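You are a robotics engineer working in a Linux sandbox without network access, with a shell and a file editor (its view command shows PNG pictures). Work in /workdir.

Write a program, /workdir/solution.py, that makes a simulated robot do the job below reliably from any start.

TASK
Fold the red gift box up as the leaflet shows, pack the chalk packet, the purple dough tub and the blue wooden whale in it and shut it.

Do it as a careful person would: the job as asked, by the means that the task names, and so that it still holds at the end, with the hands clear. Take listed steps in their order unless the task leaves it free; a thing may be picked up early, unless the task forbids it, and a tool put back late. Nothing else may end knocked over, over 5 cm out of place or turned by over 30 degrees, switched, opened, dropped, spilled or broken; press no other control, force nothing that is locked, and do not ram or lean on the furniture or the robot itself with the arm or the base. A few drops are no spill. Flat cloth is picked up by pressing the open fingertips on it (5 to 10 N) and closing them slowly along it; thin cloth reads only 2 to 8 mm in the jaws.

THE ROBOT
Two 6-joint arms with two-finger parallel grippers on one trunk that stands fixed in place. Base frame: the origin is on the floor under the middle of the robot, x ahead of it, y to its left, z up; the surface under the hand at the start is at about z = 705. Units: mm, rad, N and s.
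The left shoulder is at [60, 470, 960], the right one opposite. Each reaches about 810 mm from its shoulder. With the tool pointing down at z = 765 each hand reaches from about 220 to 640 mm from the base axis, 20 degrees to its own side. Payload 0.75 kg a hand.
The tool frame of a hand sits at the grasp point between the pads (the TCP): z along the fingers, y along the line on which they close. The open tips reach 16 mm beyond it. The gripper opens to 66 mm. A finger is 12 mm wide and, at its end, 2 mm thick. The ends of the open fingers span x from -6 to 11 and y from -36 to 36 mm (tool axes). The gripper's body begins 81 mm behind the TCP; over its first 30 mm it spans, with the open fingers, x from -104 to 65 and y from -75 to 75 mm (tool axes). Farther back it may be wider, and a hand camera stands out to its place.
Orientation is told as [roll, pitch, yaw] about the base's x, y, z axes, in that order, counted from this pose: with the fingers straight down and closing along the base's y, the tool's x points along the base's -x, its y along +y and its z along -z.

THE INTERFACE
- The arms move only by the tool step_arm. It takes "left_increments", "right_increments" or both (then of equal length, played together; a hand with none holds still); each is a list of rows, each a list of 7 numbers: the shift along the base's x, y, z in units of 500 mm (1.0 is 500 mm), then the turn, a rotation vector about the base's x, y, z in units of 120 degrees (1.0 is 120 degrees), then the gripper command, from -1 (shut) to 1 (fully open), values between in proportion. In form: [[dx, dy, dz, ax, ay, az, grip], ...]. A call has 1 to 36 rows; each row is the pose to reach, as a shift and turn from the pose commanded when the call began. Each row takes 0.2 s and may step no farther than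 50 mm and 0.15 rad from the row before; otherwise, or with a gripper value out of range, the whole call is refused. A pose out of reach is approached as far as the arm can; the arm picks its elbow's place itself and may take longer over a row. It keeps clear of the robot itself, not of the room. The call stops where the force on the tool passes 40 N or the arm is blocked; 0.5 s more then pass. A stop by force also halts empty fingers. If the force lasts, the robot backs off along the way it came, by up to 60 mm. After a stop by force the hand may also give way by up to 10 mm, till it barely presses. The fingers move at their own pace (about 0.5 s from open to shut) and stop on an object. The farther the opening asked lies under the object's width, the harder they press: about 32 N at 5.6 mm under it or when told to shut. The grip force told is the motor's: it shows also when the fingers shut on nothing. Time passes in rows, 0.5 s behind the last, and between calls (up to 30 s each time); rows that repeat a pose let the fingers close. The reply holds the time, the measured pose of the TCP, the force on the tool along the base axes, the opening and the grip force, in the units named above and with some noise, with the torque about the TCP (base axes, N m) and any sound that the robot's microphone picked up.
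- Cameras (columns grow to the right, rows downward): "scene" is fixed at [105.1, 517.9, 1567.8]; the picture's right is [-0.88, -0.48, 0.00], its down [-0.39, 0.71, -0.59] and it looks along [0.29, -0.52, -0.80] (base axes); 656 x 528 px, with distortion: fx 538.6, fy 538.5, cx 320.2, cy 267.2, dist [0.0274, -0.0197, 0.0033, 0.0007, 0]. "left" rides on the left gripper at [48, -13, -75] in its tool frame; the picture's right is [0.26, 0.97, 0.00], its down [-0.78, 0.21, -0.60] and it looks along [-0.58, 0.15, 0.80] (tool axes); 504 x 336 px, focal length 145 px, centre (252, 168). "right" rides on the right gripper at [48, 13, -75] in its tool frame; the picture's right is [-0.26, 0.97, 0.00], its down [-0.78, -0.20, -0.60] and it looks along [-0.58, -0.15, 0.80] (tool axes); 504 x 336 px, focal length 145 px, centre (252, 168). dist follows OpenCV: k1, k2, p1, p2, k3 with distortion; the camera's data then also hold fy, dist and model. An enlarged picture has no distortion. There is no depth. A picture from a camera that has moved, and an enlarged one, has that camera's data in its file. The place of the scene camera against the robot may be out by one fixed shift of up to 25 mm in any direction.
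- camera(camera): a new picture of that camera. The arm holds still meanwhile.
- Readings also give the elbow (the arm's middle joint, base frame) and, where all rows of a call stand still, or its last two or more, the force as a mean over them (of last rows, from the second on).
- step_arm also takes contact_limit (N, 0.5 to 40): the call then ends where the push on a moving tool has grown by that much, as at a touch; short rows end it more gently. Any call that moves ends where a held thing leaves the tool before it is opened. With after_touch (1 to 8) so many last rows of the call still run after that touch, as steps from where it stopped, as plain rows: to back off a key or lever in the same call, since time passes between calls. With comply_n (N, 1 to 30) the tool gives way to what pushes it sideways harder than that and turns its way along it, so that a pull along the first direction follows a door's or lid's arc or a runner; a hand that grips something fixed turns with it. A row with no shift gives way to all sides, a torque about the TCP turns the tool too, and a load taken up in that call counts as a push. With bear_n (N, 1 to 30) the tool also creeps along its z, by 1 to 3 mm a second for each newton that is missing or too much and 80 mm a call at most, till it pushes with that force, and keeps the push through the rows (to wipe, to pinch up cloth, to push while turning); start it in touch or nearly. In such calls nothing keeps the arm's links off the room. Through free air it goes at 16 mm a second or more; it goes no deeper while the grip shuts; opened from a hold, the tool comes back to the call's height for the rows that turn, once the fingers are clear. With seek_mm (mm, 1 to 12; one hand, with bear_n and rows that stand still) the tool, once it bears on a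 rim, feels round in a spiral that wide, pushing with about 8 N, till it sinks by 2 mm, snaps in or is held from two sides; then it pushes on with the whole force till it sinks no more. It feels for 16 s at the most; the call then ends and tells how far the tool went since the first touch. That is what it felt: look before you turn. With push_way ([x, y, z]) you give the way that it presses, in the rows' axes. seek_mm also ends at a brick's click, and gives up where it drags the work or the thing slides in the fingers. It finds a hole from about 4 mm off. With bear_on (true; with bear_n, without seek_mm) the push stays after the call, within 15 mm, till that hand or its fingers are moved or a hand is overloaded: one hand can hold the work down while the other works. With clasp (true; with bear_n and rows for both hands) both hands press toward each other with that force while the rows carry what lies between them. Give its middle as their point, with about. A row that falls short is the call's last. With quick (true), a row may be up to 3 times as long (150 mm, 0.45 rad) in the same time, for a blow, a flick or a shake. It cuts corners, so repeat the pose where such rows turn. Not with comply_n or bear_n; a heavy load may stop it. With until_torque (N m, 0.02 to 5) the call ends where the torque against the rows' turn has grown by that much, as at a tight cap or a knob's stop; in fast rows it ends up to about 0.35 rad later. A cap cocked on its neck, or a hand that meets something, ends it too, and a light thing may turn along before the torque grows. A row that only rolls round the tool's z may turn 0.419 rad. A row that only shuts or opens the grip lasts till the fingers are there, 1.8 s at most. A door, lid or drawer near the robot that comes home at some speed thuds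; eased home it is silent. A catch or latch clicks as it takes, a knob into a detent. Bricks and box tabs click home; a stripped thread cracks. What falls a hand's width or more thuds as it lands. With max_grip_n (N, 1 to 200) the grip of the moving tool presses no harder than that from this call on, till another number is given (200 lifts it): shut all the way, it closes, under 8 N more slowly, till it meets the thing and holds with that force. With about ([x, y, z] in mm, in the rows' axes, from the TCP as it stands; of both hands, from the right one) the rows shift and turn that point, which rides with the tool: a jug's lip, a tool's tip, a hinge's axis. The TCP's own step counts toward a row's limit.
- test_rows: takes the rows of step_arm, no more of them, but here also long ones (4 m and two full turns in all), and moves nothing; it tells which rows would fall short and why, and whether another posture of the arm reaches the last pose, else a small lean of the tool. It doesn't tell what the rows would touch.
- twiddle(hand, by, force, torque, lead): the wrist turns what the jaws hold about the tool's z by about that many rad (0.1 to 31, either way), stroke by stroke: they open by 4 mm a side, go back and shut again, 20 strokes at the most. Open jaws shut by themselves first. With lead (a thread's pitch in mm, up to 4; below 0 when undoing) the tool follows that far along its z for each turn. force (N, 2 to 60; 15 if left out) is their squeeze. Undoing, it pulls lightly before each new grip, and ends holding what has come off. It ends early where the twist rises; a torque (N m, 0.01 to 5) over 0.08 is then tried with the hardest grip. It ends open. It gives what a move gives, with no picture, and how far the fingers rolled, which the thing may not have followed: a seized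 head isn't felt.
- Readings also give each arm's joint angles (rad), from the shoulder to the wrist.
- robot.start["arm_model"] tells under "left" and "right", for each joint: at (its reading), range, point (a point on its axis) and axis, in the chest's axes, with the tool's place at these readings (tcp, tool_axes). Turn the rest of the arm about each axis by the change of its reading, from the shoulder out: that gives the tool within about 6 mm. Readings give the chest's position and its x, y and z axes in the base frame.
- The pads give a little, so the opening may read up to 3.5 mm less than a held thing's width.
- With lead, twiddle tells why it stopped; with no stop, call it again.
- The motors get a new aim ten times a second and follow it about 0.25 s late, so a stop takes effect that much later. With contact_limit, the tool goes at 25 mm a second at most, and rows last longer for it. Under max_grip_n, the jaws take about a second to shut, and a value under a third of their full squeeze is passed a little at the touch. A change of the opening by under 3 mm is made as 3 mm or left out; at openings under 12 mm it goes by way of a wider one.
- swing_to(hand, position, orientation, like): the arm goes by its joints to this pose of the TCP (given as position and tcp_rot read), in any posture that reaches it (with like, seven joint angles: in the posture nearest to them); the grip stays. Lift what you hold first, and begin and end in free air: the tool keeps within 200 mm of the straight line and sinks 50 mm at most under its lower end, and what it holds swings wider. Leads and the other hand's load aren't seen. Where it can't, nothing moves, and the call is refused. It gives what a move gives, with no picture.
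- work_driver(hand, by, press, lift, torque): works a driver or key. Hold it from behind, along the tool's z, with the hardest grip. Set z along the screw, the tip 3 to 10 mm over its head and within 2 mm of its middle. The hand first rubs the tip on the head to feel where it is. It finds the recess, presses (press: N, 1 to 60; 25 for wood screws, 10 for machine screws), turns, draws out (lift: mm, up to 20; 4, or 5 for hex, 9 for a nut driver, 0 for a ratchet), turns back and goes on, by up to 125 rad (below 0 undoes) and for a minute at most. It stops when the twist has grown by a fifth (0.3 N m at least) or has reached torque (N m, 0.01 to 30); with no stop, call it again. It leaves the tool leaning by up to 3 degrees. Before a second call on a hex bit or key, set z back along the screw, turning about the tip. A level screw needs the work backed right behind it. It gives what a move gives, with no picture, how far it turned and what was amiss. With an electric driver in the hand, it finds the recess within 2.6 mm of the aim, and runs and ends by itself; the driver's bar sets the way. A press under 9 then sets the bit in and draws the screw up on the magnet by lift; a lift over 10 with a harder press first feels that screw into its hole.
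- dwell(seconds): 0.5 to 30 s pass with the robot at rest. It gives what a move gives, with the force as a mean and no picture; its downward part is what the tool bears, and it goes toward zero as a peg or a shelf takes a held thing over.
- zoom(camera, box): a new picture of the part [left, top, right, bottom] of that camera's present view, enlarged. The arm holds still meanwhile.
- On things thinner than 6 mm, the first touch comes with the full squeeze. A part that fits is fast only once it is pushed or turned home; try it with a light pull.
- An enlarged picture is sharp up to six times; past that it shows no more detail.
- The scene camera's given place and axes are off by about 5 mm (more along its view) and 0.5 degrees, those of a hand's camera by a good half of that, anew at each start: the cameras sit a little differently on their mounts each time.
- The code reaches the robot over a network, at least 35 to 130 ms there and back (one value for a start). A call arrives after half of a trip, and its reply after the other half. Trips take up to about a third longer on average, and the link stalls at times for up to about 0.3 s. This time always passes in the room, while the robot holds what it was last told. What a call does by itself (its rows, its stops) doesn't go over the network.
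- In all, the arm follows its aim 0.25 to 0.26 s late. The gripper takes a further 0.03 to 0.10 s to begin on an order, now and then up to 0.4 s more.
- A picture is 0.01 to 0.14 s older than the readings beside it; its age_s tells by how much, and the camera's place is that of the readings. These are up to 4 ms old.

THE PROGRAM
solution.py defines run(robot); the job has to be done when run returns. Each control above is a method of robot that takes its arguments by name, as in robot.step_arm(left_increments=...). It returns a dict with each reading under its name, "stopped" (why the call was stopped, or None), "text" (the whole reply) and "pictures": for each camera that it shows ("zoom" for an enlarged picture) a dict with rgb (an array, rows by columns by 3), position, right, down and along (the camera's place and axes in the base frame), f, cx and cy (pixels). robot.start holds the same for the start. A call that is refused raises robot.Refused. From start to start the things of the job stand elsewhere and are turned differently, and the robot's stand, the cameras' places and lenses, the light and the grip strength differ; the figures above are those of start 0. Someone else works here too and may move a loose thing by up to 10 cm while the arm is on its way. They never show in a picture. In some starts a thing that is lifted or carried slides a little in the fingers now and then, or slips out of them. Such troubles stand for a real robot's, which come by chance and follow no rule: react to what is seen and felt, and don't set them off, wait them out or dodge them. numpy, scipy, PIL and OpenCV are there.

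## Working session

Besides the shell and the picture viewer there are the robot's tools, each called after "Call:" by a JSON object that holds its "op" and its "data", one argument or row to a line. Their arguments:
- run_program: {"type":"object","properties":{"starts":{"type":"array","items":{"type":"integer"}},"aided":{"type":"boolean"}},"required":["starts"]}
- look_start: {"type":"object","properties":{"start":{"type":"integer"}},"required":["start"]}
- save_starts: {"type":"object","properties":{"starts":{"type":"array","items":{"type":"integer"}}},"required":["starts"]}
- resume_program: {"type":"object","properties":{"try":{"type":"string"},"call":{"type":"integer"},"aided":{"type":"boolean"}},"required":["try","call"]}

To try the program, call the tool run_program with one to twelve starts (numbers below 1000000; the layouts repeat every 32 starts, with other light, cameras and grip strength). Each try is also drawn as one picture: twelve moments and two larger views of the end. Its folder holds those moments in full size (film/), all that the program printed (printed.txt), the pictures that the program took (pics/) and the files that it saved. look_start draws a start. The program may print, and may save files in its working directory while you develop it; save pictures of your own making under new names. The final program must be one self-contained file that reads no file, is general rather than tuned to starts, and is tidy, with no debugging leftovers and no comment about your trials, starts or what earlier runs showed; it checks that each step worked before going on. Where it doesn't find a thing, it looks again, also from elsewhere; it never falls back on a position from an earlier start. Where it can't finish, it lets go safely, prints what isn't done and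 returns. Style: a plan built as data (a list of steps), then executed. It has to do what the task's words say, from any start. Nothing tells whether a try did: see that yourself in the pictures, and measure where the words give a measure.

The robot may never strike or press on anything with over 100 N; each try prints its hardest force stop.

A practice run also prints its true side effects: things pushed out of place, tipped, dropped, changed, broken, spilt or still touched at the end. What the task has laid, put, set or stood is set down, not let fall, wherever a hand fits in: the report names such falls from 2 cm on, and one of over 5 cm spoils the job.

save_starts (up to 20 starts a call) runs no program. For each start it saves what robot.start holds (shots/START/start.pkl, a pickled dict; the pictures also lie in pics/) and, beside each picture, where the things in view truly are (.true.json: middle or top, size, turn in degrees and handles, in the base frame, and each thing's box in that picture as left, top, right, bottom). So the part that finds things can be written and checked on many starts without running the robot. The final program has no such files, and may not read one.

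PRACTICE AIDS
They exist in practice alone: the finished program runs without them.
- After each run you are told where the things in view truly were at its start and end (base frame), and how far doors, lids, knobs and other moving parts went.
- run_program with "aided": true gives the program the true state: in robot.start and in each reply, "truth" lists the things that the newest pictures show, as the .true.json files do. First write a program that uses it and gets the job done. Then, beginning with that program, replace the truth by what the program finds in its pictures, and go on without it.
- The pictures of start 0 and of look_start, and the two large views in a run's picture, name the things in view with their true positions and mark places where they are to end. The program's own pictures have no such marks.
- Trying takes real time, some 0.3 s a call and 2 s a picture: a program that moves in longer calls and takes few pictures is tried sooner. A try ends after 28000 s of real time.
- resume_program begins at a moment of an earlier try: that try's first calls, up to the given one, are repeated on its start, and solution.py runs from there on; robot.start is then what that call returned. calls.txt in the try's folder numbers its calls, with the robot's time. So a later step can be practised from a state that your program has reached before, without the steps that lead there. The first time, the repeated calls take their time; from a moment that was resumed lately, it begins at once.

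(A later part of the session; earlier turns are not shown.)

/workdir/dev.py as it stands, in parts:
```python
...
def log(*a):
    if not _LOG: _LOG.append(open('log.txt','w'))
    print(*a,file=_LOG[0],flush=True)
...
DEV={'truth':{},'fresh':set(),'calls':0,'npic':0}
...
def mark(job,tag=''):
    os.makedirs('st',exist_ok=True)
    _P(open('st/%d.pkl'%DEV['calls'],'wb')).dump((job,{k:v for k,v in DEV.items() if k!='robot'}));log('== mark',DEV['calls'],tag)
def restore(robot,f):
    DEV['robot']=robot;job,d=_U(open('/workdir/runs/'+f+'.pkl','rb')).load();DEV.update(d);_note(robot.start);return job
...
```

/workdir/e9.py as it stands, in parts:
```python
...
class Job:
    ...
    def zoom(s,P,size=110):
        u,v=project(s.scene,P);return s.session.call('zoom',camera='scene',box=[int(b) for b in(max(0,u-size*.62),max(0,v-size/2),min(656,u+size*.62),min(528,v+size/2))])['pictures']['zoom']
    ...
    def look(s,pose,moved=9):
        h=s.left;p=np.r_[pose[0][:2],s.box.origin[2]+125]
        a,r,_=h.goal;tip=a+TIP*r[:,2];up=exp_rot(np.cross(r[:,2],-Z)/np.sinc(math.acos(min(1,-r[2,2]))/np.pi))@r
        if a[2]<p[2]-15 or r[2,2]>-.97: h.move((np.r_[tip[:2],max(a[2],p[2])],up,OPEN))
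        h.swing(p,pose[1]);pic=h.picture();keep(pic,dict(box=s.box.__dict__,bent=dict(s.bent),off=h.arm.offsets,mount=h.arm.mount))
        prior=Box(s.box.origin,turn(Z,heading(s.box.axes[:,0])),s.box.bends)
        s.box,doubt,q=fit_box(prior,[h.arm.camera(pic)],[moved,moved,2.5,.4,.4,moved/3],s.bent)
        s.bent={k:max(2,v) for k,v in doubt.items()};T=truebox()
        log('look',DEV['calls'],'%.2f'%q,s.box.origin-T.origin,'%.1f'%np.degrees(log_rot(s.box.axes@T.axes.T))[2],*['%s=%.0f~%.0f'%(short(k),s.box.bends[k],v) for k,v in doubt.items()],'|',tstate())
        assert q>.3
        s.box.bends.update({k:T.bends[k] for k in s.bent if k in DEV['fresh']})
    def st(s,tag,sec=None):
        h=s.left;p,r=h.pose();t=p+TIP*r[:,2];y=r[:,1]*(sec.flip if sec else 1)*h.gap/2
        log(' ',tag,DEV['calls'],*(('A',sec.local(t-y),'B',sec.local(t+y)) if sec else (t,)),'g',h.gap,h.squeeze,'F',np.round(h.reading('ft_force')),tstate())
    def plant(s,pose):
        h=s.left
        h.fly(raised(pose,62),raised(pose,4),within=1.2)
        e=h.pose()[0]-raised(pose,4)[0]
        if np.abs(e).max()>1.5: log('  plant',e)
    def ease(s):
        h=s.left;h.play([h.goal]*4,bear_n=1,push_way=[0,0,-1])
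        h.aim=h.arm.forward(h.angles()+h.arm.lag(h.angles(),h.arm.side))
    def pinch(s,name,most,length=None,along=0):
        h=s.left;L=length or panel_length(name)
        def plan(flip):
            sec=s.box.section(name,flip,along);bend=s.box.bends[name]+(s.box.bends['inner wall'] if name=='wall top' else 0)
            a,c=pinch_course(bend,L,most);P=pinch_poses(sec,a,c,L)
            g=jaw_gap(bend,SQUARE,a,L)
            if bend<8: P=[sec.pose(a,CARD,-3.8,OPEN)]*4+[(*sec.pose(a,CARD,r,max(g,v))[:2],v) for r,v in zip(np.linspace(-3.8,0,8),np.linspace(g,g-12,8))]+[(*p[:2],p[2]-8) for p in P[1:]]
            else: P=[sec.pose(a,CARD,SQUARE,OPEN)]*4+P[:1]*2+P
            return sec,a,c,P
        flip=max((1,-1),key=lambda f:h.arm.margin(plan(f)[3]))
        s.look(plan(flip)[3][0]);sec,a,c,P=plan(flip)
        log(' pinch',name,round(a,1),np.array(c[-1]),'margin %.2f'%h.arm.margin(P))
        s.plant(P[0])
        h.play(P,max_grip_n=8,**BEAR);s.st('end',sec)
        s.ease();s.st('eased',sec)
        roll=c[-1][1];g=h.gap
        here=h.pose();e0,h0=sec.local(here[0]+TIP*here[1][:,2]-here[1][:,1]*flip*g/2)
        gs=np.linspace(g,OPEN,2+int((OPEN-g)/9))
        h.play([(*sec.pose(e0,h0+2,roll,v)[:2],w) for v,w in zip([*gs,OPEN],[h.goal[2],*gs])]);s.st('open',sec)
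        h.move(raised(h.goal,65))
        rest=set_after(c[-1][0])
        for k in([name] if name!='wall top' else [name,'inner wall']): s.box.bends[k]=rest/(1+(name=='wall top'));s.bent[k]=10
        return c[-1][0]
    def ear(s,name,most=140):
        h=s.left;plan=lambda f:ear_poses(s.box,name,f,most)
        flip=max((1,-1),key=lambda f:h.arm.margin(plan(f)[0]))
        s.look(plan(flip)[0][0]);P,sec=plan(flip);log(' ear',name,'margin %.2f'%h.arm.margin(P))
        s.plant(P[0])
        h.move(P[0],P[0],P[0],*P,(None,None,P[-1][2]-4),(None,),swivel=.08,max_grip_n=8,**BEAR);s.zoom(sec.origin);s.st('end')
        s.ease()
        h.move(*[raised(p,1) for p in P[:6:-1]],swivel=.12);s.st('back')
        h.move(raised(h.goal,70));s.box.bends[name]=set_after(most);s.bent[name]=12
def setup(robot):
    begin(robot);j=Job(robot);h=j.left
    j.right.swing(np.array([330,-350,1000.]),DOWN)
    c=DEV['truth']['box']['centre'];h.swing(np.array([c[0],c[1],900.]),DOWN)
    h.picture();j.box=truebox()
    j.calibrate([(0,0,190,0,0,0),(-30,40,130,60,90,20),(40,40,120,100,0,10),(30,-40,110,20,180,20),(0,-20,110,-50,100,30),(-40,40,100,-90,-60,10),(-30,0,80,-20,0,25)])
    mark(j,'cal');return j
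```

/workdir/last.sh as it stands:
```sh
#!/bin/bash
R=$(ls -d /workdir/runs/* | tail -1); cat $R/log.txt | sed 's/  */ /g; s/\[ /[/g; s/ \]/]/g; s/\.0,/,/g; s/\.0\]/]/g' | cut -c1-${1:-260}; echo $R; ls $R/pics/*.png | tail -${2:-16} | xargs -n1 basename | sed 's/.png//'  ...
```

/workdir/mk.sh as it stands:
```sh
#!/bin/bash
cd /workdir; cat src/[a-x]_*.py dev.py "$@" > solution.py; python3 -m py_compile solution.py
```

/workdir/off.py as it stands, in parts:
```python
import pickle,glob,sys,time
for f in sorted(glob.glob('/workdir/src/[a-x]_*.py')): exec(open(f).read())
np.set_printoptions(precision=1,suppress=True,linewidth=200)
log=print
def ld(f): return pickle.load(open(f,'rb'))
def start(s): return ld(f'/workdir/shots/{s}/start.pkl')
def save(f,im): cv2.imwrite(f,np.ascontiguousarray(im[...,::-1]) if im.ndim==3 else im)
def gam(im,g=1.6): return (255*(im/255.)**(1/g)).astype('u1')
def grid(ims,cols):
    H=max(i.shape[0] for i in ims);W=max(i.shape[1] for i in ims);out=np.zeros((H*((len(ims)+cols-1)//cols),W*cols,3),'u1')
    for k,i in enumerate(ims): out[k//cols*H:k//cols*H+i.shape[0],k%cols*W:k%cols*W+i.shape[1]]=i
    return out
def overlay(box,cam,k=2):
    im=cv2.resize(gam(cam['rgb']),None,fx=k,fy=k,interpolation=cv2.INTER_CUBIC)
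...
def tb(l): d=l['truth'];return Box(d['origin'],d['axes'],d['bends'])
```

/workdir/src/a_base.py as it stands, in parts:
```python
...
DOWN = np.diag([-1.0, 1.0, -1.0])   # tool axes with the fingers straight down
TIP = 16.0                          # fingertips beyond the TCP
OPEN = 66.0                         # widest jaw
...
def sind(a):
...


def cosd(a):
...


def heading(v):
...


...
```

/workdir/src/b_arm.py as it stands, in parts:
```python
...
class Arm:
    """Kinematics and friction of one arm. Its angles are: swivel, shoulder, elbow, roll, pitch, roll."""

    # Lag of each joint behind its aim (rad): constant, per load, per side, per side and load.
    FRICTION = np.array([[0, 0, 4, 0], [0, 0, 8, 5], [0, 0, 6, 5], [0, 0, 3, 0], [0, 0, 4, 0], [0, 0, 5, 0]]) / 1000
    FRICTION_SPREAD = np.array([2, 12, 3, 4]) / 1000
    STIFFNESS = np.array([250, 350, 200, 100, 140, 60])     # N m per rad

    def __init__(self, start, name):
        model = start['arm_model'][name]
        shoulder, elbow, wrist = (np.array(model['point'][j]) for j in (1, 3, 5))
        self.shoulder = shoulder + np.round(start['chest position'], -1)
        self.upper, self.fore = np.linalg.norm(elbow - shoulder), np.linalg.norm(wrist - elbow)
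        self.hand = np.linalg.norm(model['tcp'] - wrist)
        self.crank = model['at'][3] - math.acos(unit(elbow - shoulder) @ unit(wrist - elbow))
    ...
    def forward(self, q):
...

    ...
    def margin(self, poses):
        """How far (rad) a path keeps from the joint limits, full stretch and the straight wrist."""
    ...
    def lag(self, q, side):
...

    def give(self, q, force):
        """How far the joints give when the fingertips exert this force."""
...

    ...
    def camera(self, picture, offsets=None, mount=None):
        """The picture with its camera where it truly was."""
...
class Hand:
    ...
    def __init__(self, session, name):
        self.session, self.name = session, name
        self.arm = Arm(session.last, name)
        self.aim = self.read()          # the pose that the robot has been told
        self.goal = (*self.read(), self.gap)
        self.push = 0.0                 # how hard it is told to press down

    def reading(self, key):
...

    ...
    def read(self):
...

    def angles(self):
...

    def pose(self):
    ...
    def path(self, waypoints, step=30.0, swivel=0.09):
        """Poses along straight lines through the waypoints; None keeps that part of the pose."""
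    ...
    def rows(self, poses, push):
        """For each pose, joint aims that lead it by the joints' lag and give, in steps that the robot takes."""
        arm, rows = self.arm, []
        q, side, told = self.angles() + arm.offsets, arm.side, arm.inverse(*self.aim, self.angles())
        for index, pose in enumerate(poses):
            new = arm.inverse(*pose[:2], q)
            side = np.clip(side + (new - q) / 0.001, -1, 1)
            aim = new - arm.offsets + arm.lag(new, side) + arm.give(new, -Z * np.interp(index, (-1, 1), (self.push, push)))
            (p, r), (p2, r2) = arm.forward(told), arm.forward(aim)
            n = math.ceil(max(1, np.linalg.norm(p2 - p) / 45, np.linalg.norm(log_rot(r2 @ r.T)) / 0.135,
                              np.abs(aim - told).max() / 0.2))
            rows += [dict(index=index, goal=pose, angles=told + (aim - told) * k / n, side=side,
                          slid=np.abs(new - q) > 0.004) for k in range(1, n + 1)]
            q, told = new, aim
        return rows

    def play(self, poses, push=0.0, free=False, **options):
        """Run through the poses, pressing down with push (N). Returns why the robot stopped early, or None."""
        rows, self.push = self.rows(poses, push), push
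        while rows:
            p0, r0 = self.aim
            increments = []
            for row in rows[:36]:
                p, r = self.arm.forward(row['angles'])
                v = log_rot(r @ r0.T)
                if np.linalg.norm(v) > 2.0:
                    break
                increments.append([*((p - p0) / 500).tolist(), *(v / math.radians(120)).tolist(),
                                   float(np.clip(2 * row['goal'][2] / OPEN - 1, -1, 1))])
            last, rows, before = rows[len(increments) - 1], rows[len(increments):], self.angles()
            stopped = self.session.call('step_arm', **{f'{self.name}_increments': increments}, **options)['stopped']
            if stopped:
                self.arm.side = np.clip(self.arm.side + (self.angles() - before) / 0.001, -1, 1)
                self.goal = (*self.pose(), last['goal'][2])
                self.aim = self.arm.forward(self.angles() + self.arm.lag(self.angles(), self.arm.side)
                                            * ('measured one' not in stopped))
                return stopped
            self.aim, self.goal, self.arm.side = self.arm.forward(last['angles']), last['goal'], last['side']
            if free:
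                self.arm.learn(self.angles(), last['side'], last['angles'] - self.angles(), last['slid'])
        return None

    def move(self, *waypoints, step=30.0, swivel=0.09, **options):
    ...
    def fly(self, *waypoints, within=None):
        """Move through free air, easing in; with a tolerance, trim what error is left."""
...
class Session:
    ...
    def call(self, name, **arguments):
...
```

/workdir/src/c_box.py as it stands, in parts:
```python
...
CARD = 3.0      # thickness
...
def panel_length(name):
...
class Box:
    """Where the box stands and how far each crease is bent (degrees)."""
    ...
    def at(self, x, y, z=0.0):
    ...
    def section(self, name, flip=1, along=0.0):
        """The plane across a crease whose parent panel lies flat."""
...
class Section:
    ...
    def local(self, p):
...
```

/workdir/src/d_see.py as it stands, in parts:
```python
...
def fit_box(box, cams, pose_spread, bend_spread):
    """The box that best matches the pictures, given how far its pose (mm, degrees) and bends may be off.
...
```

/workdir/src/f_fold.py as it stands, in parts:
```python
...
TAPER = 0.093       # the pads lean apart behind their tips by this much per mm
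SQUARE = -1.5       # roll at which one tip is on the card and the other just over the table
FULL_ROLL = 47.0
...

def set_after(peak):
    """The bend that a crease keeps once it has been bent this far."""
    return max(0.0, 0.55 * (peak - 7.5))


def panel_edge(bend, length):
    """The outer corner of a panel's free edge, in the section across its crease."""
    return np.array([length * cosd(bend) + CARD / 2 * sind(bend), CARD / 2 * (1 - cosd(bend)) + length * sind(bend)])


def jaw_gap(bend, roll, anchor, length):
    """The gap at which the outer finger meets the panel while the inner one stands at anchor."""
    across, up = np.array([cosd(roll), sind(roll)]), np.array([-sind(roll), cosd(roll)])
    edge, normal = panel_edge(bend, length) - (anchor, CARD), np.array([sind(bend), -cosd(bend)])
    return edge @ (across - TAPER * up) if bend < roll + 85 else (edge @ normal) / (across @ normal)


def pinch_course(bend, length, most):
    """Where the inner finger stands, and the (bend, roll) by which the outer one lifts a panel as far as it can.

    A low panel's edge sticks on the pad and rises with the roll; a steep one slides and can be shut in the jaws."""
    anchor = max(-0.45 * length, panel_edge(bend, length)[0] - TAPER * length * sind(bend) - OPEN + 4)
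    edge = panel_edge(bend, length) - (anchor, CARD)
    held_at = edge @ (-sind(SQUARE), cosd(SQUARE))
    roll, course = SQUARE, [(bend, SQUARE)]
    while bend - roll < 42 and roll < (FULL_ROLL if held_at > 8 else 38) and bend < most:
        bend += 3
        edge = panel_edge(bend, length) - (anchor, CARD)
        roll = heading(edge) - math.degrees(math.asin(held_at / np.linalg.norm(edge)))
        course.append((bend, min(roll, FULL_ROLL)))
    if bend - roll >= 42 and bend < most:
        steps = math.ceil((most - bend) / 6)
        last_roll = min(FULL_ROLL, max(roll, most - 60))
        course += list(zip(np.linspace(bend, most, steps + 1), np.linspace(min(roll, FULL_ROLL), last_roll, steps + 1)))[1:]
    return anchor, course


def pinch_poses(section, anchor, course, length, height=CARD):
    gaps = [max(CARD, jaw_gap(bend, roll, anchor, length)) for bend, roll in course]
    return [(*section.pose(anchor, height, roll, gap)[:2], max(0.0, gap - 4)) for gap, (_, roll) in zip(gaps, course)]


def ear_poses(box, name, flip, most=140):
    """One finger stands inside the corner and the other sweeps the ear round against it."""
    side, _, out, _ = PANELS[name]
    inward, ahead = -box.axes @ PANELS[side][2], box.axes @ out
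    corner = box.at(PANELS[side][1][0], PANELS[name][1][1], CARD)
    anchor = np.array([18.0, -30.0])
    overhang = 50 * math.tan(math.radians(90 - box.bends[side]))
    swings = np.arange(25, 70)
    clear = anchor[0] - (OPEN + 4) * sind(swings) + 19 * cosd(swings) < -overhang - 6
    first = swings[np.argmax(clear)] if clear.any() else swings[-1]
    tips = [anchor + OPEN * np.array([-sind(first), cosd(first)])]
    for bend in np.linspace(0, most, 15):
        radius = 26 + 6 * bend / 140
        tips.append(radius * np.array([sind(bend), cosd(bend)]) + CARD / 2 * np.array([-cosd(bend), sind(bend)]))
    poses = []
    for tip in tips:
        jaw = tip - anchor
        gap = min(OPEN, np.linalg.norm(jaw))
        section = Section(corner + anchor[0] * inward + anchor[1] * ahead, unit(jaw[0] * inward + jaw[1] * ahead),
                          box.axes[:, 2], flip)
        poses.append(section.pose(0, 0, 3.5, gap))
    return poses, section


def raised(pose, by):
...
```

```bash
cd /workdir && sed -i 's/STIFFNESS = np.array(\[250, 350, 200, 100, 140, 60\])/STIFFNESS = np.array([350, 350, 400, 140, 140, 100])/' src/b_arm.py && python3 - <<'E'
s=open('src/b_arm.py').read()
a=s.index("            stopped = self.session.call('step_arm'")
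b=s.index("            self.aim, self.goal, self.arm.side = ")
s=s[:a]+'''            stopped = self.session.call('step_arm', **{f'{self.name}_increments': increments}, **options)['stopped']
            if stopped:
                self.arm.side = np.clip(self.arm.side + (self.angles() - before) / 0.001, -1, 1)
                self.goal, self.push = (*self.pose(), last['goal'][2]), 0.0
                self.aim = self.arm.forward(self.angles() + self.arm.lag(self.angles(), self.arm.side)
                                            * ('measured one' not in stopped))
                return stopped
'''+s[b:]
open('src/b_arm.py','w').write(s)
s=open('e9.py').read()
a=s.index("    def plant(s,pose):")
b=s.index("def setup")
s=s[:a]+'''    def plant(s,pose):
        h=s.left
        h.fly(raised(pose,62),raised(pose,4),within=1.2)
        e=h.pose()[0]-raised(pose,4)[0]
        if np.abs(e).max()>2: log('  plant',e)
        h.play([raised(pose,d) for d in(2,.5,-.5)],max_grip_n=GRIP)
    def bear(s,P,f=20): return s.left.play(P,f,bear_n=f,push_way=[0,0,-1])
    def pinch(s,name,most,length=None,along=0):
        h=s.left;L=length or panel_length(name)
        def plan(flip):
            sec=s.box.section(name,flip,along);bend=s.box.bends[name]+(s.box.bends['inner wall'] if name=='wall top' else 0)
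            a,c=pinch_course(bend,L,most);P=pinch_poses(sec,a,c,L);r0=-2.4 if bend<5 else SQUARE
            g=jaw_gap(bend,SQUARE,a,L);n=2+int((OPEN-g)/8)
            P=[sec.pose(a,CARD,r0,OPEN)]*3+[(*sec.pose(a,CARD,r0,max(g,v))[:2],v) for v in [*np.linspace(OPEN,g-8,n+1)[1:],g-8,g-8]]+[(*p[:2],max(0,p[2]-4)) for p in P[1:]]
            return sec,a,c,P
        flip=max((1,-1),key=lambda f:h.arm.margin(plan(f)[3]))
        s.look(plan(flip)[3][0]);sec,a,c,P=plan(flip)
        log(' pinch',name,round(a,1),np.array(c[-1]),'margin %.2f'%h.arm.margin(P))
        s.plant(P[0]);s.bear(P)
        if DEV.get('pics'): s.zoom(sec.origin)
        s.st('end',sec)
        g=h.gap;here=h.pose();roll=math.degrees(math.asin(flip*here[1][2,1]))
        e0,h0=sec.local(here[0]+TIP*here[1][:,2]-here[1][:,1]*flip*g/2)
        gs=np.linspace(g,OPEN,2+int((OPEN-g)/9))
        h.play([(*sec.pose(e0,h0+3,roll,v)[:2],w) for v,w in zip([g,g,*gs,OPEN],[h.goal[2]]*3+[*gs])]);s.st('open',sec)
        h.move(raised(h.goal,65))
        rest=set_after(c[-1][0])
        for k in([name] if name!='wall top' else [name,'inner wall']): s.box.bends[k]=rest/(1+(name=='wall top'));s.bent[k]=10
        return c[-1][0]
    def ear(s,name,most=135):
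        h=s.left;plan=lambda f:ear_poses(s.box,name,f,most)
        flip=max((1,-1),key=lambda f:h.arm.margin(plan(f)[0]))
        s.look(plan(flip)[0][0]);P,sec=plan(flip);log(' ear',name,'margin %.2f'%h.arm.margin(P))
        s.plant(P[0])
        s.bear(h.path([P[0],P[0],*P,(None,None,P[-1][2]-4),(None,)],swivel=.08),14);s.st('end')
        d=h.pose()[0]-P[-1][0]+4*Z
        h.move((P[-1][0]+d,),(None,),*[(p[0]+d,*p[1:]) for p in P[:6:-1]],swivel=.12);s.st('back')
        h.move(raised(h.goal,70));s.box.bends[name]=set_after(most);s.bent[name]=12
'''+s[b:]
s=s.replace('PRESS=4','GRIP=11')
open('e9.py','w').write(s)
E
cat > r.py <<'E'
def run(robot):
    j=restore(robot,'017_start21/st/47');h=j.left;h.push=0
    for k in range(5):
        if j.pinch('left side',140)>135: break
    j.look((j.box.at(0,0),DOWN));mark(j,'sides')
    assert j.box.bends['left side']>50
    for n in('right front','left front','left back','right back'): j.ear(n+' ear')
    j.look((j.box.at(0,0),DOWN));mark(j,'ear')
E
./mk.sh e9.py r.py
```

```text
(no output)
```

Call:
{"op": "resume_program", "data": {
  "try": "017_start21",
  "call": 47,
  "aided": true
}}

```text
start 21: the program ran to its end; ended at 248 s after 74 calls; force stops 0; side effects: none; picture: runs/027_start21/film.png
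truly, at the start (base frame, mm): red gift box middle [464.0, 389.0, 706.0], turned 176.0 degrees; chalk packet middle [569.0, -102.0, 720.0], turned -81.0 degrees; red gift box inside top [464.0, 388.0, 708.0], turned 176.0 degrees; purple dough tub middle [484.0, -118.0, 725.0], turned -86.0 degrees; blue wooden whale middle [400.0, -109.0, 720.0], turned -94.0 degrees; tray of presents middle [483.0, -108.0, 712.0], turned -86.0 degrees; red gift box lid middle [451.0, 191.0, 706.0], turned to 0.0 degrees (shut 90.0, open 0.0); red gift box right lid wing middle [344.0, 195.0, 706.0], turned to 0.0 degrees (shut 90.0, open 0.0); red gift box back wall middle [457.0, 287.0, 706.0], turned to -0.0 degrees (shut 90.0, open 0.0); red gift box lid flap middle [444.0, 98.0, 706.0], turned to 0.0 degrees (shut 90.0, open 0.0); red gift box right back ear middle [341.0, 296.0, 706.0], turned to 0.0 degrees (shut 90.0, open 0.0); red gift box left lid wing middle [557.0, 180.0, 706.0], turned to 0.0 degrees (shut 90.0, open 0.0); red gift box left back ear middle [574.0, 280.0, 706.0], turned to 0.0 degrees (shut 90.0, open 0.0); red gift box right side middle [348.0, 397.0, 706.0], turned to 0.0 degrees (shut 90.0, open 0.0); middle birch drawer middle [481.0, -178.0, 591.0], slid to 0.0 (shut 0.0, open 304.0); blue cylinder block middle [708.0, -93.0, 724.0], turned -73.0 degrees
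truly, at the end (base frame, mm): red gift box middle [437.0, 385.0, 707.0], turned 171.0 degrees; chalk packet middle [569.0, -102.0, 720.0], turned -81.0 degrees; red gift box inside top [437.0, 384.0, 708.0], turned 171.0 degrees; purple dough tub middle [484.0, -118.0, 725.0], turned -86.0 degrees; blue wooden whale middle [400.0, -109.0, 720.0], turned -94.0 degrees; red gift box left side middle [538.0, 370.0, 730.0], turned to 66.1 degrees (shut 90.0, open 0.0); red gift box left back ear middle [501.0, 289.0, 740.0], turned to 65.7 degrees (shut 90.0, open 0.0); red gift box right back ear middle [350.0, 317.0, 740.0], turned to 74.9 degrees (shut 90.0, open 0.0); red gift box right side middle [338.0, 401.0, 731.0], turned to 69.3 degrees (shut 90.0, open 0.0); red gift box left front ear middle [525.0, 455.0, 741.0], turned to 70.9 degrees (shut 90.0, open 0.0); red gift box right front ear middle [376.0, 480.0, 740.0], turned to 69.2 degrees (shut 90.0, open 0.0); red gift box back wall middle [421.0, 284.0, 707.0], turned to -0.0 degrees (shut 90.0, open 0.0); red gift box front wall middle [453.0, 487.0, 707.0], turned to 0.1 degrees (shut 90.0, open 0.0); red gift box wall top middle [457.0, 515.0, 707.0], turned to 0.6 degrees (shut 90.0, open 0.0); red gift box inner wall middle [462.0, 543.0, 707.0], turned to 0.0 degrees (shut 90.0, open 0.0); red gift box lid middle [406.0, 189.0, 707.0], turned to -0.0 degrees (shut 90.0, open 0.0)
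truly, parts that move: red gift box lid turns from 90 (shut) to 0 (open) degrees: 0 at the start, -0.1 to 0 on the way, -0 at the end; red gift box right lid wing turns from 90 (shut) to 0 (open) degrees: 0 at the start, 0 to 0.5 on the way, 0.5 at the end; red gift box back wall turns from 90 (shut) to 0 (open) degrees: -0 at the start, -0 to 0.1 on the way, -0 at the end; red gift box lid flap turns from 90 (shut) to 0 (open) degrees: 0 at the start, 0 to 0 on the way, 0 at the end; red gift box right back ear turns from 90 (shut) to 0 (open) degrees: 0 at the start, -1.3 to 141.7 on the way, 74.9 at the end; red gift box left lid wing turns from 90 (shut) to 0 (open) degrees: 0 at the start, 0 to 0.1 on the way, 0.1 at the end; red gift box left back ear turns from 90 (shut) to 0 (open) degrees: 0 at the start, -0.2 to 125.9 on the way, 65.7 at the end; red gift box right side turns from 90 (shut) to 0 (open) degrees: 0 at the start, 0 to 74.2 on the way, 69.3 at the end
```

```bash
cd /workdir && ./last.sh 200 1
```

```text
look 50 0.70 [13.4 -1.4 -0.1] -0.2 rs=69~3 | rbe=-1 rs=70 @471,387,706 y176 t0
 pinch left side -10.5 [48. 39.2] margin 0.10
 end 55 A [-1.8 5.7] B [35.1 36.3] g 47.9 0.0 F [-2. 2. 22.] ls=17 rs=69 @470,387,706 y176 t0
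 open 56 A [3.1 6.9] B [53.6 49.5] g 66.1 0.1 F [-1. 0. 0.] ls=17 rs=69 @472,387,706 y176 t0
look 60 0.70 [11.9 0.6 0.3] -0.3 rs=69~3 ls=18~3 | ls=17 rfe=-1 rs=69 @472,387,707 y176 t0
 pinch left side -13.6 [79.7 47.] margin 0.08
 plant [1.6 0.5 2.2]
 end 66 A [-4.7 6.2] B [25.5 39.7] g 45.1 11.1 F [3. -1. 22.] ls=65 rs=69 @465,387,706 y176 t0
 open 67 A [-2. 5.3] B [41.5 54.3] g 65.5 0.0 F [-1. 0. 2.] ls=33 rs=69 @467,387,706 y176 t0
look 71 0.70 [12.1 0.6 -0.3] -0.2 rs=69~3 ls=35~3 | ls=33 rfe=-1 rs=69 @467,387,706 y176 t0
 pinch left side -20.7 [140. 47.] margin 0.10
 plant [1.3 -1.9 2.2]
 call 76 step_arm stopped in row 36 (left hand): the held thing left the tool; the commanded pose is now the measured one []
 end 76 A [-12. 7.5] B [-8. 11.] g 5.3 1.3 F [1. -0. 2.] ls=124 rbe=-1 rfe=-1 rs=69 @460,387,706 y177 t0
 open 77 A [-11.7 12.5] B [38.1 56.1] g 66.1 0.0 F [-0. -0. -1.] ls=66 rs=69 @454,391,707 y177 t0
look 81 0.52 [12.9 -2.2 0.2] -0.1 rs=68~1 ls=67~3 | ls=66 rbe=-1 rfe=-1 rs=69 @454,391,707 y177 t0
== mark 81 sides
look 83 0.50 [15.1 -2.3 -0.2] 0.5 rs=70~1 ls=67~3 | ls=66 rbe=-1 rfe=-1 rs=69 @454,391,707 y177 t0
 ear right front ear margin 0.69
 end 88 [403.3 442.7 709.5] g 10.6 10.3 F [1. 2. 15.] ls=66 rbe=-1 rfe=134 rs=74 @451,384,706 y171 t0
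 back 89 [402.1 462. 710.7] g 46.5 0.0 F [2. -0. -0.] ls=66 rbe=-1 rfe=70 rs=70 @445,375,706 y174 t0
look 93 0.31 [13.2 -1.4 -0.7] -0.3 rs=69~2 ls=66~1 rfe=70~12 | ls=66 rbe=-1 rfe=70 rs=70 @445,375,707 y174 t0
 ear left front ear margin 0.37
 plant [0. -3.5 -0.6]
 end 98 [534.1 413.5 709.5] g 8.7 14.6 F [-2. 1. 14.] lfe=136 ls=67 rbe=-1 rfe=70 rs=70 @445,375,706 y174 t0
 back 99 [535.1 430.6 713.3] g 46.5 0.1 F [0. 0. -0.] lfe=71 ls=66 rbe=-1 rfe=69 rs=70 @446,363,706 y171 t0
look 103 0.64 [13.1 1.4 -0.7] -0.1 rs=69~1 ls=66~1 rfe=70~3 lfe=68~7 | lfe=71 ls=66 rbe=-1 rfe=69 rs=70 @446,363,706 y171 t0
 ear left back ear margin 0.33
 plant [-2.9 -1.6 -0.3]
 end 108 [519.6 299.6 709.2] g 6.4 0.1 F [1. -2. 13.] lbe=126 lfe=71 ls=68 rbe=-1 rs=70 @447,364,706 y171 t0
 back 109 [514.5 279.2 713.8] g 46.8 0.1 F [-2. 1. 1.] lbe=66 lfe=71 ls=66 rbe=-1 rs=70 @445,375,707 y173 t0
look 113 0.61 [13.2 0.5 -0.3] -0.5 rs=69~1 ls=66~1 rfe=69~3 lfe=72~2 lbe=69~2 | lbe=66 lfe=71 ls=66 rbe=-1 rfe=69 rs=70 @445,375,707 y173 t0
 ear right back ear margin 0.68
 end 116 [384. 338.7 709.3] g 10.9 10.8 F [1. -0. 12.] lbe=66 lfe=71 ls=66 rbe=142 rfe=69 rs=70 @444,372,706 y174 t0
 back 117 [379.9 319.4 711.4] g 46.2 0.1 F [-1. 1. 1.] lbe=66 lfe=71 ls=66 rbe=75 rfe=69 rs=69 @437,385,707 y171 t0
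look 121 0.71 [13.1 -0.5 -0.2] -0.3 rs=70~1 ls=66~1 rfe=69~2 lfe=70~2 lbe=66~2 rbe=70~12 | lbe=66 lfe=71 ls=66 rbe=75 rfe=69 rs=69 @437,385,707 y171 t0
== mark 121 ear
/workdir/runs/027_start21
150_left 
```

```bash
cd /workdir && python3 - <<'E'
s=open('src/f_fold.py').read()
a=s.index("def set_after")
b=s.index("def ear_poses")
s=s[:a]+'''def set_after(peak):
    """The bend that a crease keeps once it has been bent this far."""
    return max(0.0, 0.6 * (peak - 17))


class Flap:
    """A panel seen along its crease. A narrow strip between two creases may come before it and takes half the bend."""

    def __init__(self, length, strip=0.0):
        self.length, self.strip = length, strip

    def point(self, bend, share=1.0):
        """The point of its outer face at this share of its length."""
        along, normal = np.array([cosd(bend), sind(bend)]), np.array([sind(bend), -cosd(bend)])
        root = self.strip * np.array([cosd(bend / 2), sind(bend / 2)]) + (0, CARD / 2)
        return root + share * self.length * along + CARD / 2 * normal

    def jaw_gap(self, bend, roll, anchor):
        """The gap at which the outer finger meets it while the inner one stands at anchor."""
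        across, up = np.array([cosd(roll), sind(roll)]), np.array([-sind(roll), cosd(roll)])
        edge, normal = self.point(bend) - (anchor, CARD), np.array([sind(bend), -cosd(bend)])
        return edge @ (across - TAPER * up) if bend < roll + 85 else (edge @ normal) / (across @ normal)

    def course(self, bend, most, inmost):
        """Where the inner finger stands, and the (bend, roll) by which the outer one lifts it as far as it can.

        A low flap's edge sticks on the pad and rises with the roll; a steep one slides and can be shut in the jaws."""
        e, h = self.point(bend)
        anchor = max(inmost, e - TAPER * h - OPEN + 4)
        held_at = (self.point(bend) - (anchor, CARD)) @ (-sind(SQUARE), cosd(SQUARE))
        roll, course = SQUARE, [(bend, SQUARE)]
        while bend - roll < 42 and roll < (FULL_ROLL if held_at > 8 else 38) and bend < most:
            bend += 3
            edge = self.point(bend) - (anchor, CARD)
            roll = min(FULL_ROLL, heading(edge) - math.degrees(math.asin(held_at / np.linalg.norm(edge))))
            course.append((bend, roll))
        while bend - roll >= 42 and bend < most:
            bend = min(most, bend + 5)
            roll = min(roll + 3.5, FULL_ROLL, heading(self.point(bend, 0.5) - (anchor, CARD)))
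            course.append((bend, roll))
        return anchor, course


'''+s[b:]
open('src/f_fold.py','w').write(s)
s=open('e9.py').read()
a=s.index("    def pinch(s")
b=s.index("    def ear(s")
s=s[:a]+'''    def total(s,name): return s.box.bends[name]+(s.box.bends['inner wall'] if name=='wall top' else 0)
    def pinch(s,name,most,flap=None,inmost=-23,along=0):
        h=s.left;flap=flap or Flap(panel_length(name))
        def plan(flip):
            sec=s.box.section(name,flip,along);bend=s.total(name)+(5 if name=='front wall' else 0)
            a,c=flap.course(bend,most,inmost);r0=-2.4 if bend<5 else SQUARE
            g=flap.jaw_gap(bend,SQUARE,a);n=2+int((OPEN-g)/8)
            P=[sec.pose(a,CARD,r0,OPEN)]*3+[(*sec.pose(a,CARD,r0,max(g,v))[:2],v) for v in [*np.linspace(OPEN,g-8,n+1)[1:],g-8,g-8]]
            for b,r in c[1:]+c[-1:]*2: g=max(CARD,flap.jaw_gap(b,r,a));P+=[(*sec.pose(a,CARD,r,g)[:2],max(0,g-(8 if bend<5 else 5)))]
            return sec,a,c,P
        flip=max((1,-1),key=lambda f:h.arm.margin(plan(f)[3]))
        s.look(plan(flip)[3][0]);sec,a,c,P=plan(flip)
        log(' pinch',name,round(a,1),np.array(c[-1]),'margin %.2f'%h.arm.margin(P))
        s.plant(P[0],11 if c[0][0]<5 else 8);s.bear(P)
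        if DEV.get('pics'): s.zoom(sec.origin)
        s.st('end',sec)
        g=h.gap;here=h.pose();roll=math.degrees(math.asin(flip*here[1][2,1]))
        e0,h0=sec.local(here[0]+TIP*here[1][:,2]-here[1][:,1]*flip*g/2)
        gs=np.linspace(g,OPEN,2+int((OPEN-g)/9));rs=np.linspace(roll,max(roll,15),len(gs))
        h.play([(*sec.pose(e0,h0+3,r,v)[:2],w) for r,v,w in zip([roll,roll,*rs,rs[-1]],[g,g,*gs,OPEN],[h.goal[2]]*3+[*gs])]);s.st('open',sec)
        h.move(raised(h.goal,65))
        n=1+(name=='wall top')
        for k in([name,'inner wall'][:n]): s.box.bends[k]=set_after(c[-1][0]/n);s.bent[k]=10
        return c[-1][0]
'''+s[b:]
s=s.replace("def plant(s,pose):","def plant(s,pose,grip=8):").replace("max_grip_n=GRIP","max_grip_n=grip")
s=s.replace("assert q>.3","assert q>.2")
open('e9.py','w').write(s)
E
cat > t.py <<'E'
exec(open('off.py').read())
for f,bs,most,inm in((Flap(51.5),(0,17,33,40),140,-23),(Flap(50.5,6.8),(0,10,20,30,62,82),186,-56),(Flap(57.5),(5,22,35,45),102,-23)):
    for b in bs:
        a,c=f.course(b,most,inm);print(b,round(a,1),len(c),' '.join('%.0f/%.0f/%.0f'%(x,r,f.jaw_gap(x,r,a)) for x,r in c[::3]+c[-1:]))
E
python3 t.py
cat > r.py <<'E'
def run(robot):
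    j=restore(robot,'027_start21/st/121');h=j.left;DEV['pics']=1
    for k in range(6):
        p=j.pinch('wall top',186,Flap(50.5,6.8),-56)
        if p>185 and j.total('wall top')>80 and k>3: break
    j.look((j.box.at(0,-80),DOWN));mark(j,'top')
E
./mk.sh e9.py r.py
```

```text
0 -10.5 17 0/-2/62 9/6/62 18/14/61 27/21/61 36/29/60 45/37/59 48/39/58
17 -13.7 22 17/-2/62 26/6/61 35/13/60 44/20/59 53/27/57 62/34/55 71/42/54 80/47/51 80/47/51
33 -20.6 26 33/-2/61 42/5/60 51/11/58 62/18/55 77/29/50 92/39/45 107/47/37 122/47/25 137/47/14 140/47/14
40 -23 22 40/-2/60 53/7/57 68/18/53 83/28/48 98/39/42 113/47/34 128/47/21 140/47/15 140/47/15
0 -4.7 16 0/-2/62 9/6/62 18/14/62 27/22/61 36/30/60 45/38/60 45/38/60
10 -6.1 20 10/-2/62 19/6/62 28/14/61 37/22/60 46/29/59 55/37/58 64/45/57 67/47/57
20 -9.1 21 20/-2/62 29/6/61 38/13/60 47/20/59 56/28/58 65/35/56 74/43/55 80/47/53
30 -13.5 38 30/-2/61 39/5/60 48/12/59 57/18/57 66/25/55 77/33/52 92/43/48 107/47/38 122/47/26 137/47/16 152/47/14 167/47/11 182/47/9 186/47/8
62 -35.7 26 62/-2/61 77/9/57 92/20/52 107/30/46 122/40/39 137/47/31 152/47/24 167/45/17 182/30/12 186/22/11
82 -53.5 22 82/-2/61 97/9/60 112/20/56 127/30/50 142/30/43 157/27/36 172/19/31 186/8/28 186/8/28
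5 -5.1 16 5/-2/62 14/7/62 23/15/61 32/23/61 41/32/60 50/40/59 50/40/59
22 -10.1 20 22/-2/62 31/6/61 40/14/60 49/21/59 58/29/57 67/37/56 76/45/54 79/47/53
35 -17.1 18 35/-2/61 44/5/60 53/12/58 66/21/54 81/31/49 96/42/44 102/47/42
45 -23 13 45/-2/60 60/9/56 75/20/52 90/30/46 102/40/42 102/40/42
```

Call:
{"op": "resume_program", "data": {
  "try": "027_start21",
  "call": 121,
  "aided": true
}}

```text
start 21: the program ran to its end; ended at 353 s after 58 calls; force stops 1, the hardest at 44 N; side effects: none; picture: runs/028_start21/film.png
truly, at the start (base frame, mm): red gift box middle [464.0, 389.0, 706.0], turned 176.0 degrees; chalk packet middle [569.0, -102.0, 720.0], turned -81.0 degrees; red gift box inside top [464.0, 388.0, 708.0], turned 176.0 degrees; purple dough tub middle [484.0, -118.0, 725.0], turned -86.0 degrees; blue wooden whale middle [400.0, -109.0, 720.0], turned -94.0 degrees; tray of presents middle [483.0, -108.0, 712.0], turned -86.0 degrees; red gift box lid middle [451.0, 191.0, 706.0], turned to 0.0 degrees (shut 90.0, open 0.0); red gift box right lid wing middle [344.0, 195.0, 706.0], turned to 0.0 degrees (shut 90.0, open 0.0); red gift box back wall middle [457.0, 287.0, 706.0], turned to -0.0 degrees (shut 90.0, open 0.0); red gift box lid flap middle [444.0, 98.0, 706.0], turned to 0.0 degrees (shut 90.0, open 0.0); red gift box right back ear middle [341.0, 296.0, 706.0], turned to 0.0 degrees (shut 90.0, open 0.0); red gift box left lid wing middle [557.0, 180.0, 706.0], turned to 0.0 degrees (shut 90.0, open 0.0); red gift box left back ear middle [574.0, 280.0, 706.0], turned to 0.0 degrees (shut 90.0, open 0.0); red gift box right side middle [348.0, 397.0, 706.0], turned to 0.0 degrees (shut 90.0,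 open 0.0); middle birch drawer middle [481.0, -178.0, 591.0], slid to 0.0 (shut 0.0, open 304.0); blue cylinder block middle [708.0, -93.0, 724.0], turned -73.0 degrees
truly, at the end (base frame, mm): red gift box middle [429.0, 368.0, 707.0], turned 172.0 degrees; chalk packet middle [569.0, -102.0, 720.0], turned -81.0 degrees; red gift box inside top [429.0, 366.0, 708.0], turned 172.0 degrees; purple dough tub middle [484.0, -118.0, 725.0], turned -86.0 degrees; blue wooden whale middle [400.0, -109.0, 720.0], turned -94.0 degrees; red gift box inner wall middle [449.0, 501.0, 733.0], turned to 77.8 degrees (shut 90.0, open 0.0); red gift box left front ear middle [517.0, 438.0, 742.0], turned to 70.9 degrees (shut 90.0, open 0.0); red gift box right front ear middle [366.0, 462.0, 741.0], turned to 69.3 degrees (shut 90.0, open 0.0); red gift box front wall middle [444.0, 469.0, 707.0], turned to -0.3 degrees (shut 90.0, open 0.0); red gift box wall top middle [448.0, 497.0, 707.0], turned to 12.6 degrees (shut 90.0, open 0.0); red gift box left side middle [530.0, 353.0, 730.0], turned to 65.0 degrees (shut 90.0, open 0.0); red gift box right side middle [329.0, 383.0, 730.0], turned to 67.8 degrees (shut 90.0, open 0.0); red gift box right back ear middle [342.0, 299.0, 741.0], turned to 74.0 degrees (shut 90.0, open 0.0); red gift box left back ear middle [494.0, 272.0, 741.0], turned to 65.1 degrees (shut 90.0, open 0.0); red gift box back wall middle [414.0, 267.0, 707.0], turned to -0.2 degrees (shut 90.0, open 0.0); red gift box lid middle [400.0, 171.0, 706.0], turned to 0.2 degrees (shut 90.0, open 0.0)
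truly, parts that move: red gift box lid turns from 90 (shut) to 0 (open) degrees: 0 at the start, -0.1 to 0.2 on the way, 0.2 at the end; red gift box right lid wing turns from 90 (shut) to 0 (open) degrees: 0 at the start, 0 to 0.5 on the way, 0.5 at the end; red gift box back wall turns from 90 (shut) to 0 (open) degrees: -0 at the start, -0.2 to 0.2 on the way, -0.2 at the end; red gift box lid flap turns from 90 (shut) to 0 (open) degrees: 0 at the start, 0 to 0 on the way, 0 at the end; red gift box right back ear turns from 90 (shut) to 0 (open) degrees: 0 at the start, -1.3 to 141.7 on the way, 74 at the end; red gift box left lid wing turns from 90 (shut) to 0 (open) degrees: 0 at the start, 0 to 0.1 on the way, 0.1 at the end; red gift box left back ear turns from 90 (shut) to 0 (open) degrees: 0 at the start, -0.2 to 125.9 on the way, 65.1 at the end; red gift box right side turns from 90 (shut) to 0 (open) degrees: 0 at the start, 0 to 74.2 on the way, 67.8 at the end
```

```bash
cd /workdir && cat > last.sh <<'E'
#!/bin/bash
R=$(ls -d /workdir/runs/* | tail -1); cat $R/log.txt | sed 's/  */ /g; s/\[ /[/g; s/ \]/]/g; s/\.0,/,/g; s/\.0\]/]/g' | sed -E "s/ (${3:-zzz})=[-0-9~]+//g" | cut -c1-${1:-260}; echo $R; ls $R/pics/*.png | tail -${2:-16} | xargs -n1 basename | sed 's/.png//' | tr '\n' ' '
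E
./last.sh 200 20 'lbe|lfe|rbe|rfe|ls|rs'
```

```text
look 123 0.38 [13. -3. 0.3] -0.2 | @437,385,707 y171 t0
 pinch wall top -4.7 [45. 38.1] margin 0.51
 plant [-3.2 -0.5 -2.1]
 call 128 step_arm stopped in row 24 (left hand): the held thing left the tool; the commanded pose is now the measured one []
 end 129 A [6.7 5.4] B [46.4 37.6] g 51.2 0.1 F [-0. -2. 5.] iw=4 wt=3 @438,384,707 y171 t0
 open 130 A [4.6 12.3] B [55.8 53.6] g 65.8 0.1 F [2. -0. -2.] iw=4 wt=6 @438,384,707 y171 t0
look 134 0.32 [12.3 -2. 0.5] -0.7 wt=5~7 iw=5~7 | iw=4 wt=6 @438,384,707 y171 t0
 pinch wall top -6.1 [67.2 47.] margin 0.45
 end 140 A [-0.7 5.6] B [34.9 44.] g 52.4 3.1 F [0. 2. 19.] iw=37 wt=28 @438,384,706 y171 t0
 open 141 A [-0.4 7.2] B [44.7 55.5] g 66.1 0.0 F [2. -2. -2.] iw=15 wt=11 @435,379,707 y172 t0
look 145 0.31 [12.5 -1.7 0.2] -0.4 wt=13~7 iw=13~7 | iw=15 wt=11 @435,379,707 y172 t0
 pinch wall top -11.4 [88.7 47.] margin 0.45
 call 150 step_arm stopped in row 4 (left hand): passed its limit at 44 N []
 end 151 A [-9.9 3.9] B [54.4 2.] g 64.4 0.1 F [1. 1. 5.] iw=15 wt=11 @435,379,706 y172 t0
 open 152 A [-8.4 10.6] B [53.4 27.6] g 64.1 0.0 F [2. -0. -2.] iw=15 wt=11 @435,380,707 y172 t0
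look 156 0.37 [12.8 -1.9 0.1] -0.3 wt=13~6 iw=13~7 | iw=15 wt=11 @435,380,707 y172 t0
 pinch wall top -11.4 [88.7 47.] margin 0.45
 call 161 step_arm stopped in row 29 (left hand): the held thing left the tool; the commanded pose is now the measured one []
 end 162 A [-9.5 5.9] B [21.6 36.6] g 43.7 0.5 F [-0. -1. 6.] iw=66 wt=26 @435,380,706 y172 t0
 open 163 A [-8.5 12.1] B [39.2 57.9] g 66.1 0.1 F [2. -0. -2.] iw=32 wt=12 @432,363,707 y172 t0
look 167 0.35 [13.8 -0.8 0.1] -0.1 wt=23~7 iw=23~7 | iw=32 wt=12 @432,363,707 y172 t0
 pinch wall top -21.8 [186. 47.] margin 0.39
 plant [0.4 -2.4 -0.1]
 end 174 A [-21.3 5.2] B [-13.5 13.6] g 11.5 8.4 F [-2. 2. 20.] iw=137 wt=25 @431,364,707 y172 t0
 open 175 A [-22.3 8.9] B [22.8 57.2] g 66.1 0.3 F [3. -0. -2.] fw=-2 iw=78 wt=13 @429,364,710 y172 t1
look 179 0.65 [13.8 0.1 -0.7] -0.2 wt=42~6 iw=50~6 | iw=78 wt=13 @429,368,707 y172 t0
== mark 179 top
/workdir/runs/028_start21
151_left 153_left 160_zoom 166_left 173_zoom 178_left 184_zoom 190_left 197_zoom 202_left 210_zoom 215_left 
```

```bash
cd /workdir && cat > t.py <<'E'
exec(open('off.py').read())
S=start(21);arm=Arm(S,'left');ims=[]
R='runs/028_start21/'
for f in ('156','179'):
    l=ld(R+'looks/%s.pkl'%f);e=l['extra'];arm.offsets=e['off'];arm.mount=e['mount'];d=e['box'];T=tb(l)
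    b=Box(d['origin'],d['axes'],T.bends);cam=arm.camera(l['pic'])
    b,_,q=fit_box(b,[cam],[8,8,3,.4,.4,3],{});ims+=[overlay(b,cam,1.5)]
ims+=[gam(cv2.imread(R+'pics/%s_zoom.png'%k)[...,::-1]) for k in(160,210)]
save('v/a.png',grid(ims,2))
E
python3 t.py
```

```text
(no output)
```

View /workdir/v/a.png

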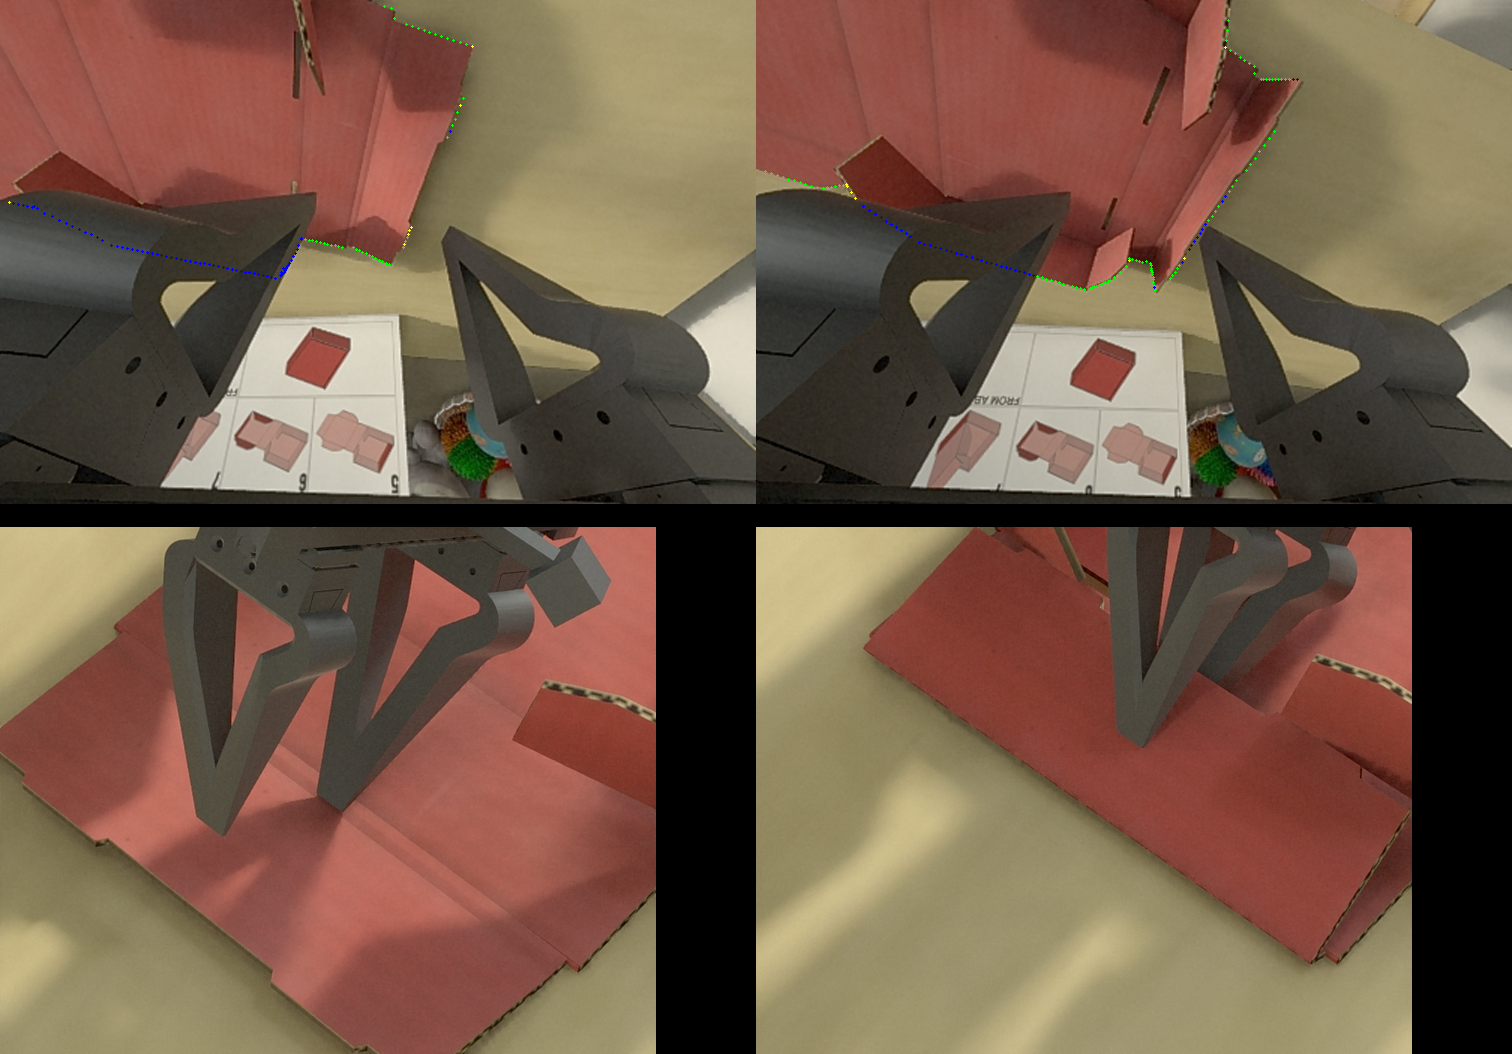

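```bash
cd /workdir && python3 - <<'E'
s=open('src/b_arm.py').read()
s=s.replace("arm.give(new, -Z * np.interp(index, (-1, 1), (self.push, push)))","arm.give(new, -Z * force)")
s=s.replace("        for index, pose in enumerate(poses):\n","        for pose, force in zip(poses, np.broadcast_to(push, len(poses))):\n")
s=s.replace("dict(index=index, goal=pose,","dict(goal=pose,")
s=s.replace("        rows, self.push = self.rows(poses, push), push\n","        rows = self.rows(poses, push)\n")
s=s.replace("self.goal, self.push = (*self.pose(), last['goal'][2]), 0.0","self.goal = (*self.pose(), last['goal'][2])")
s=s.replace("        self.push = 0.0                 # how hard it is told to press down\n","")
open('src/b_arm.py','w').write(s)
s=open('e9.py').read()
s=s.replace("h.play([raised(pose,d) for d in(2,.5,-.5)],max_grip_n=grip)","h.play([raised(pose,d) for d in(2,.5,0,0,0,0)],[0,0,0,5,11,14],max_grip_n=grip);log('  F',np.round(h.reading('ft_force')))")
s=s.replace("def bear(s,P,f=20): return s.left.play(P,f,bear_n=f,push_way=[0,0,-1])","def bear(s,P,f=19): return s.left.play(P,f-3,bear_n=f,push_way=[0,0,-1])")
s=s.replace("P=[sec.pose(a,CARD,r0,OPEN)]*3+","P=[sec.pose(a,CARD,r0,OPEN)]*2+")
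s=s.replace("max(0,g-(8 if bend<5 else 5))","max(0,g-8)")
s=s.replace("[h.goal[2]]*3+[*gs])]);s.st('open',sec)","[h.goal[2]]*3+[*gs])]);s.st('open',sec)")
s=s.replace("(5 if name=='front wall' else 0)","(1 if name=='front wall' else 0)")
open('e9.py','w').write(s)
E
cat > r.py <<'E'
def run(robot):
    j=restore(robot,'028_start21/st/179');h=j.left;DEV['pics']=1
    for k in range(5):
        p=j.pinch('front wall',102,Flap(59),-23)
        if p>100: break
    j.look((j.box.at(0,-80),DOWN));mark(j,'front');j.zoom(j.box.at(0,-70),150)
E
./mk.sh e9.py r.py
```

```text
(no output)
```

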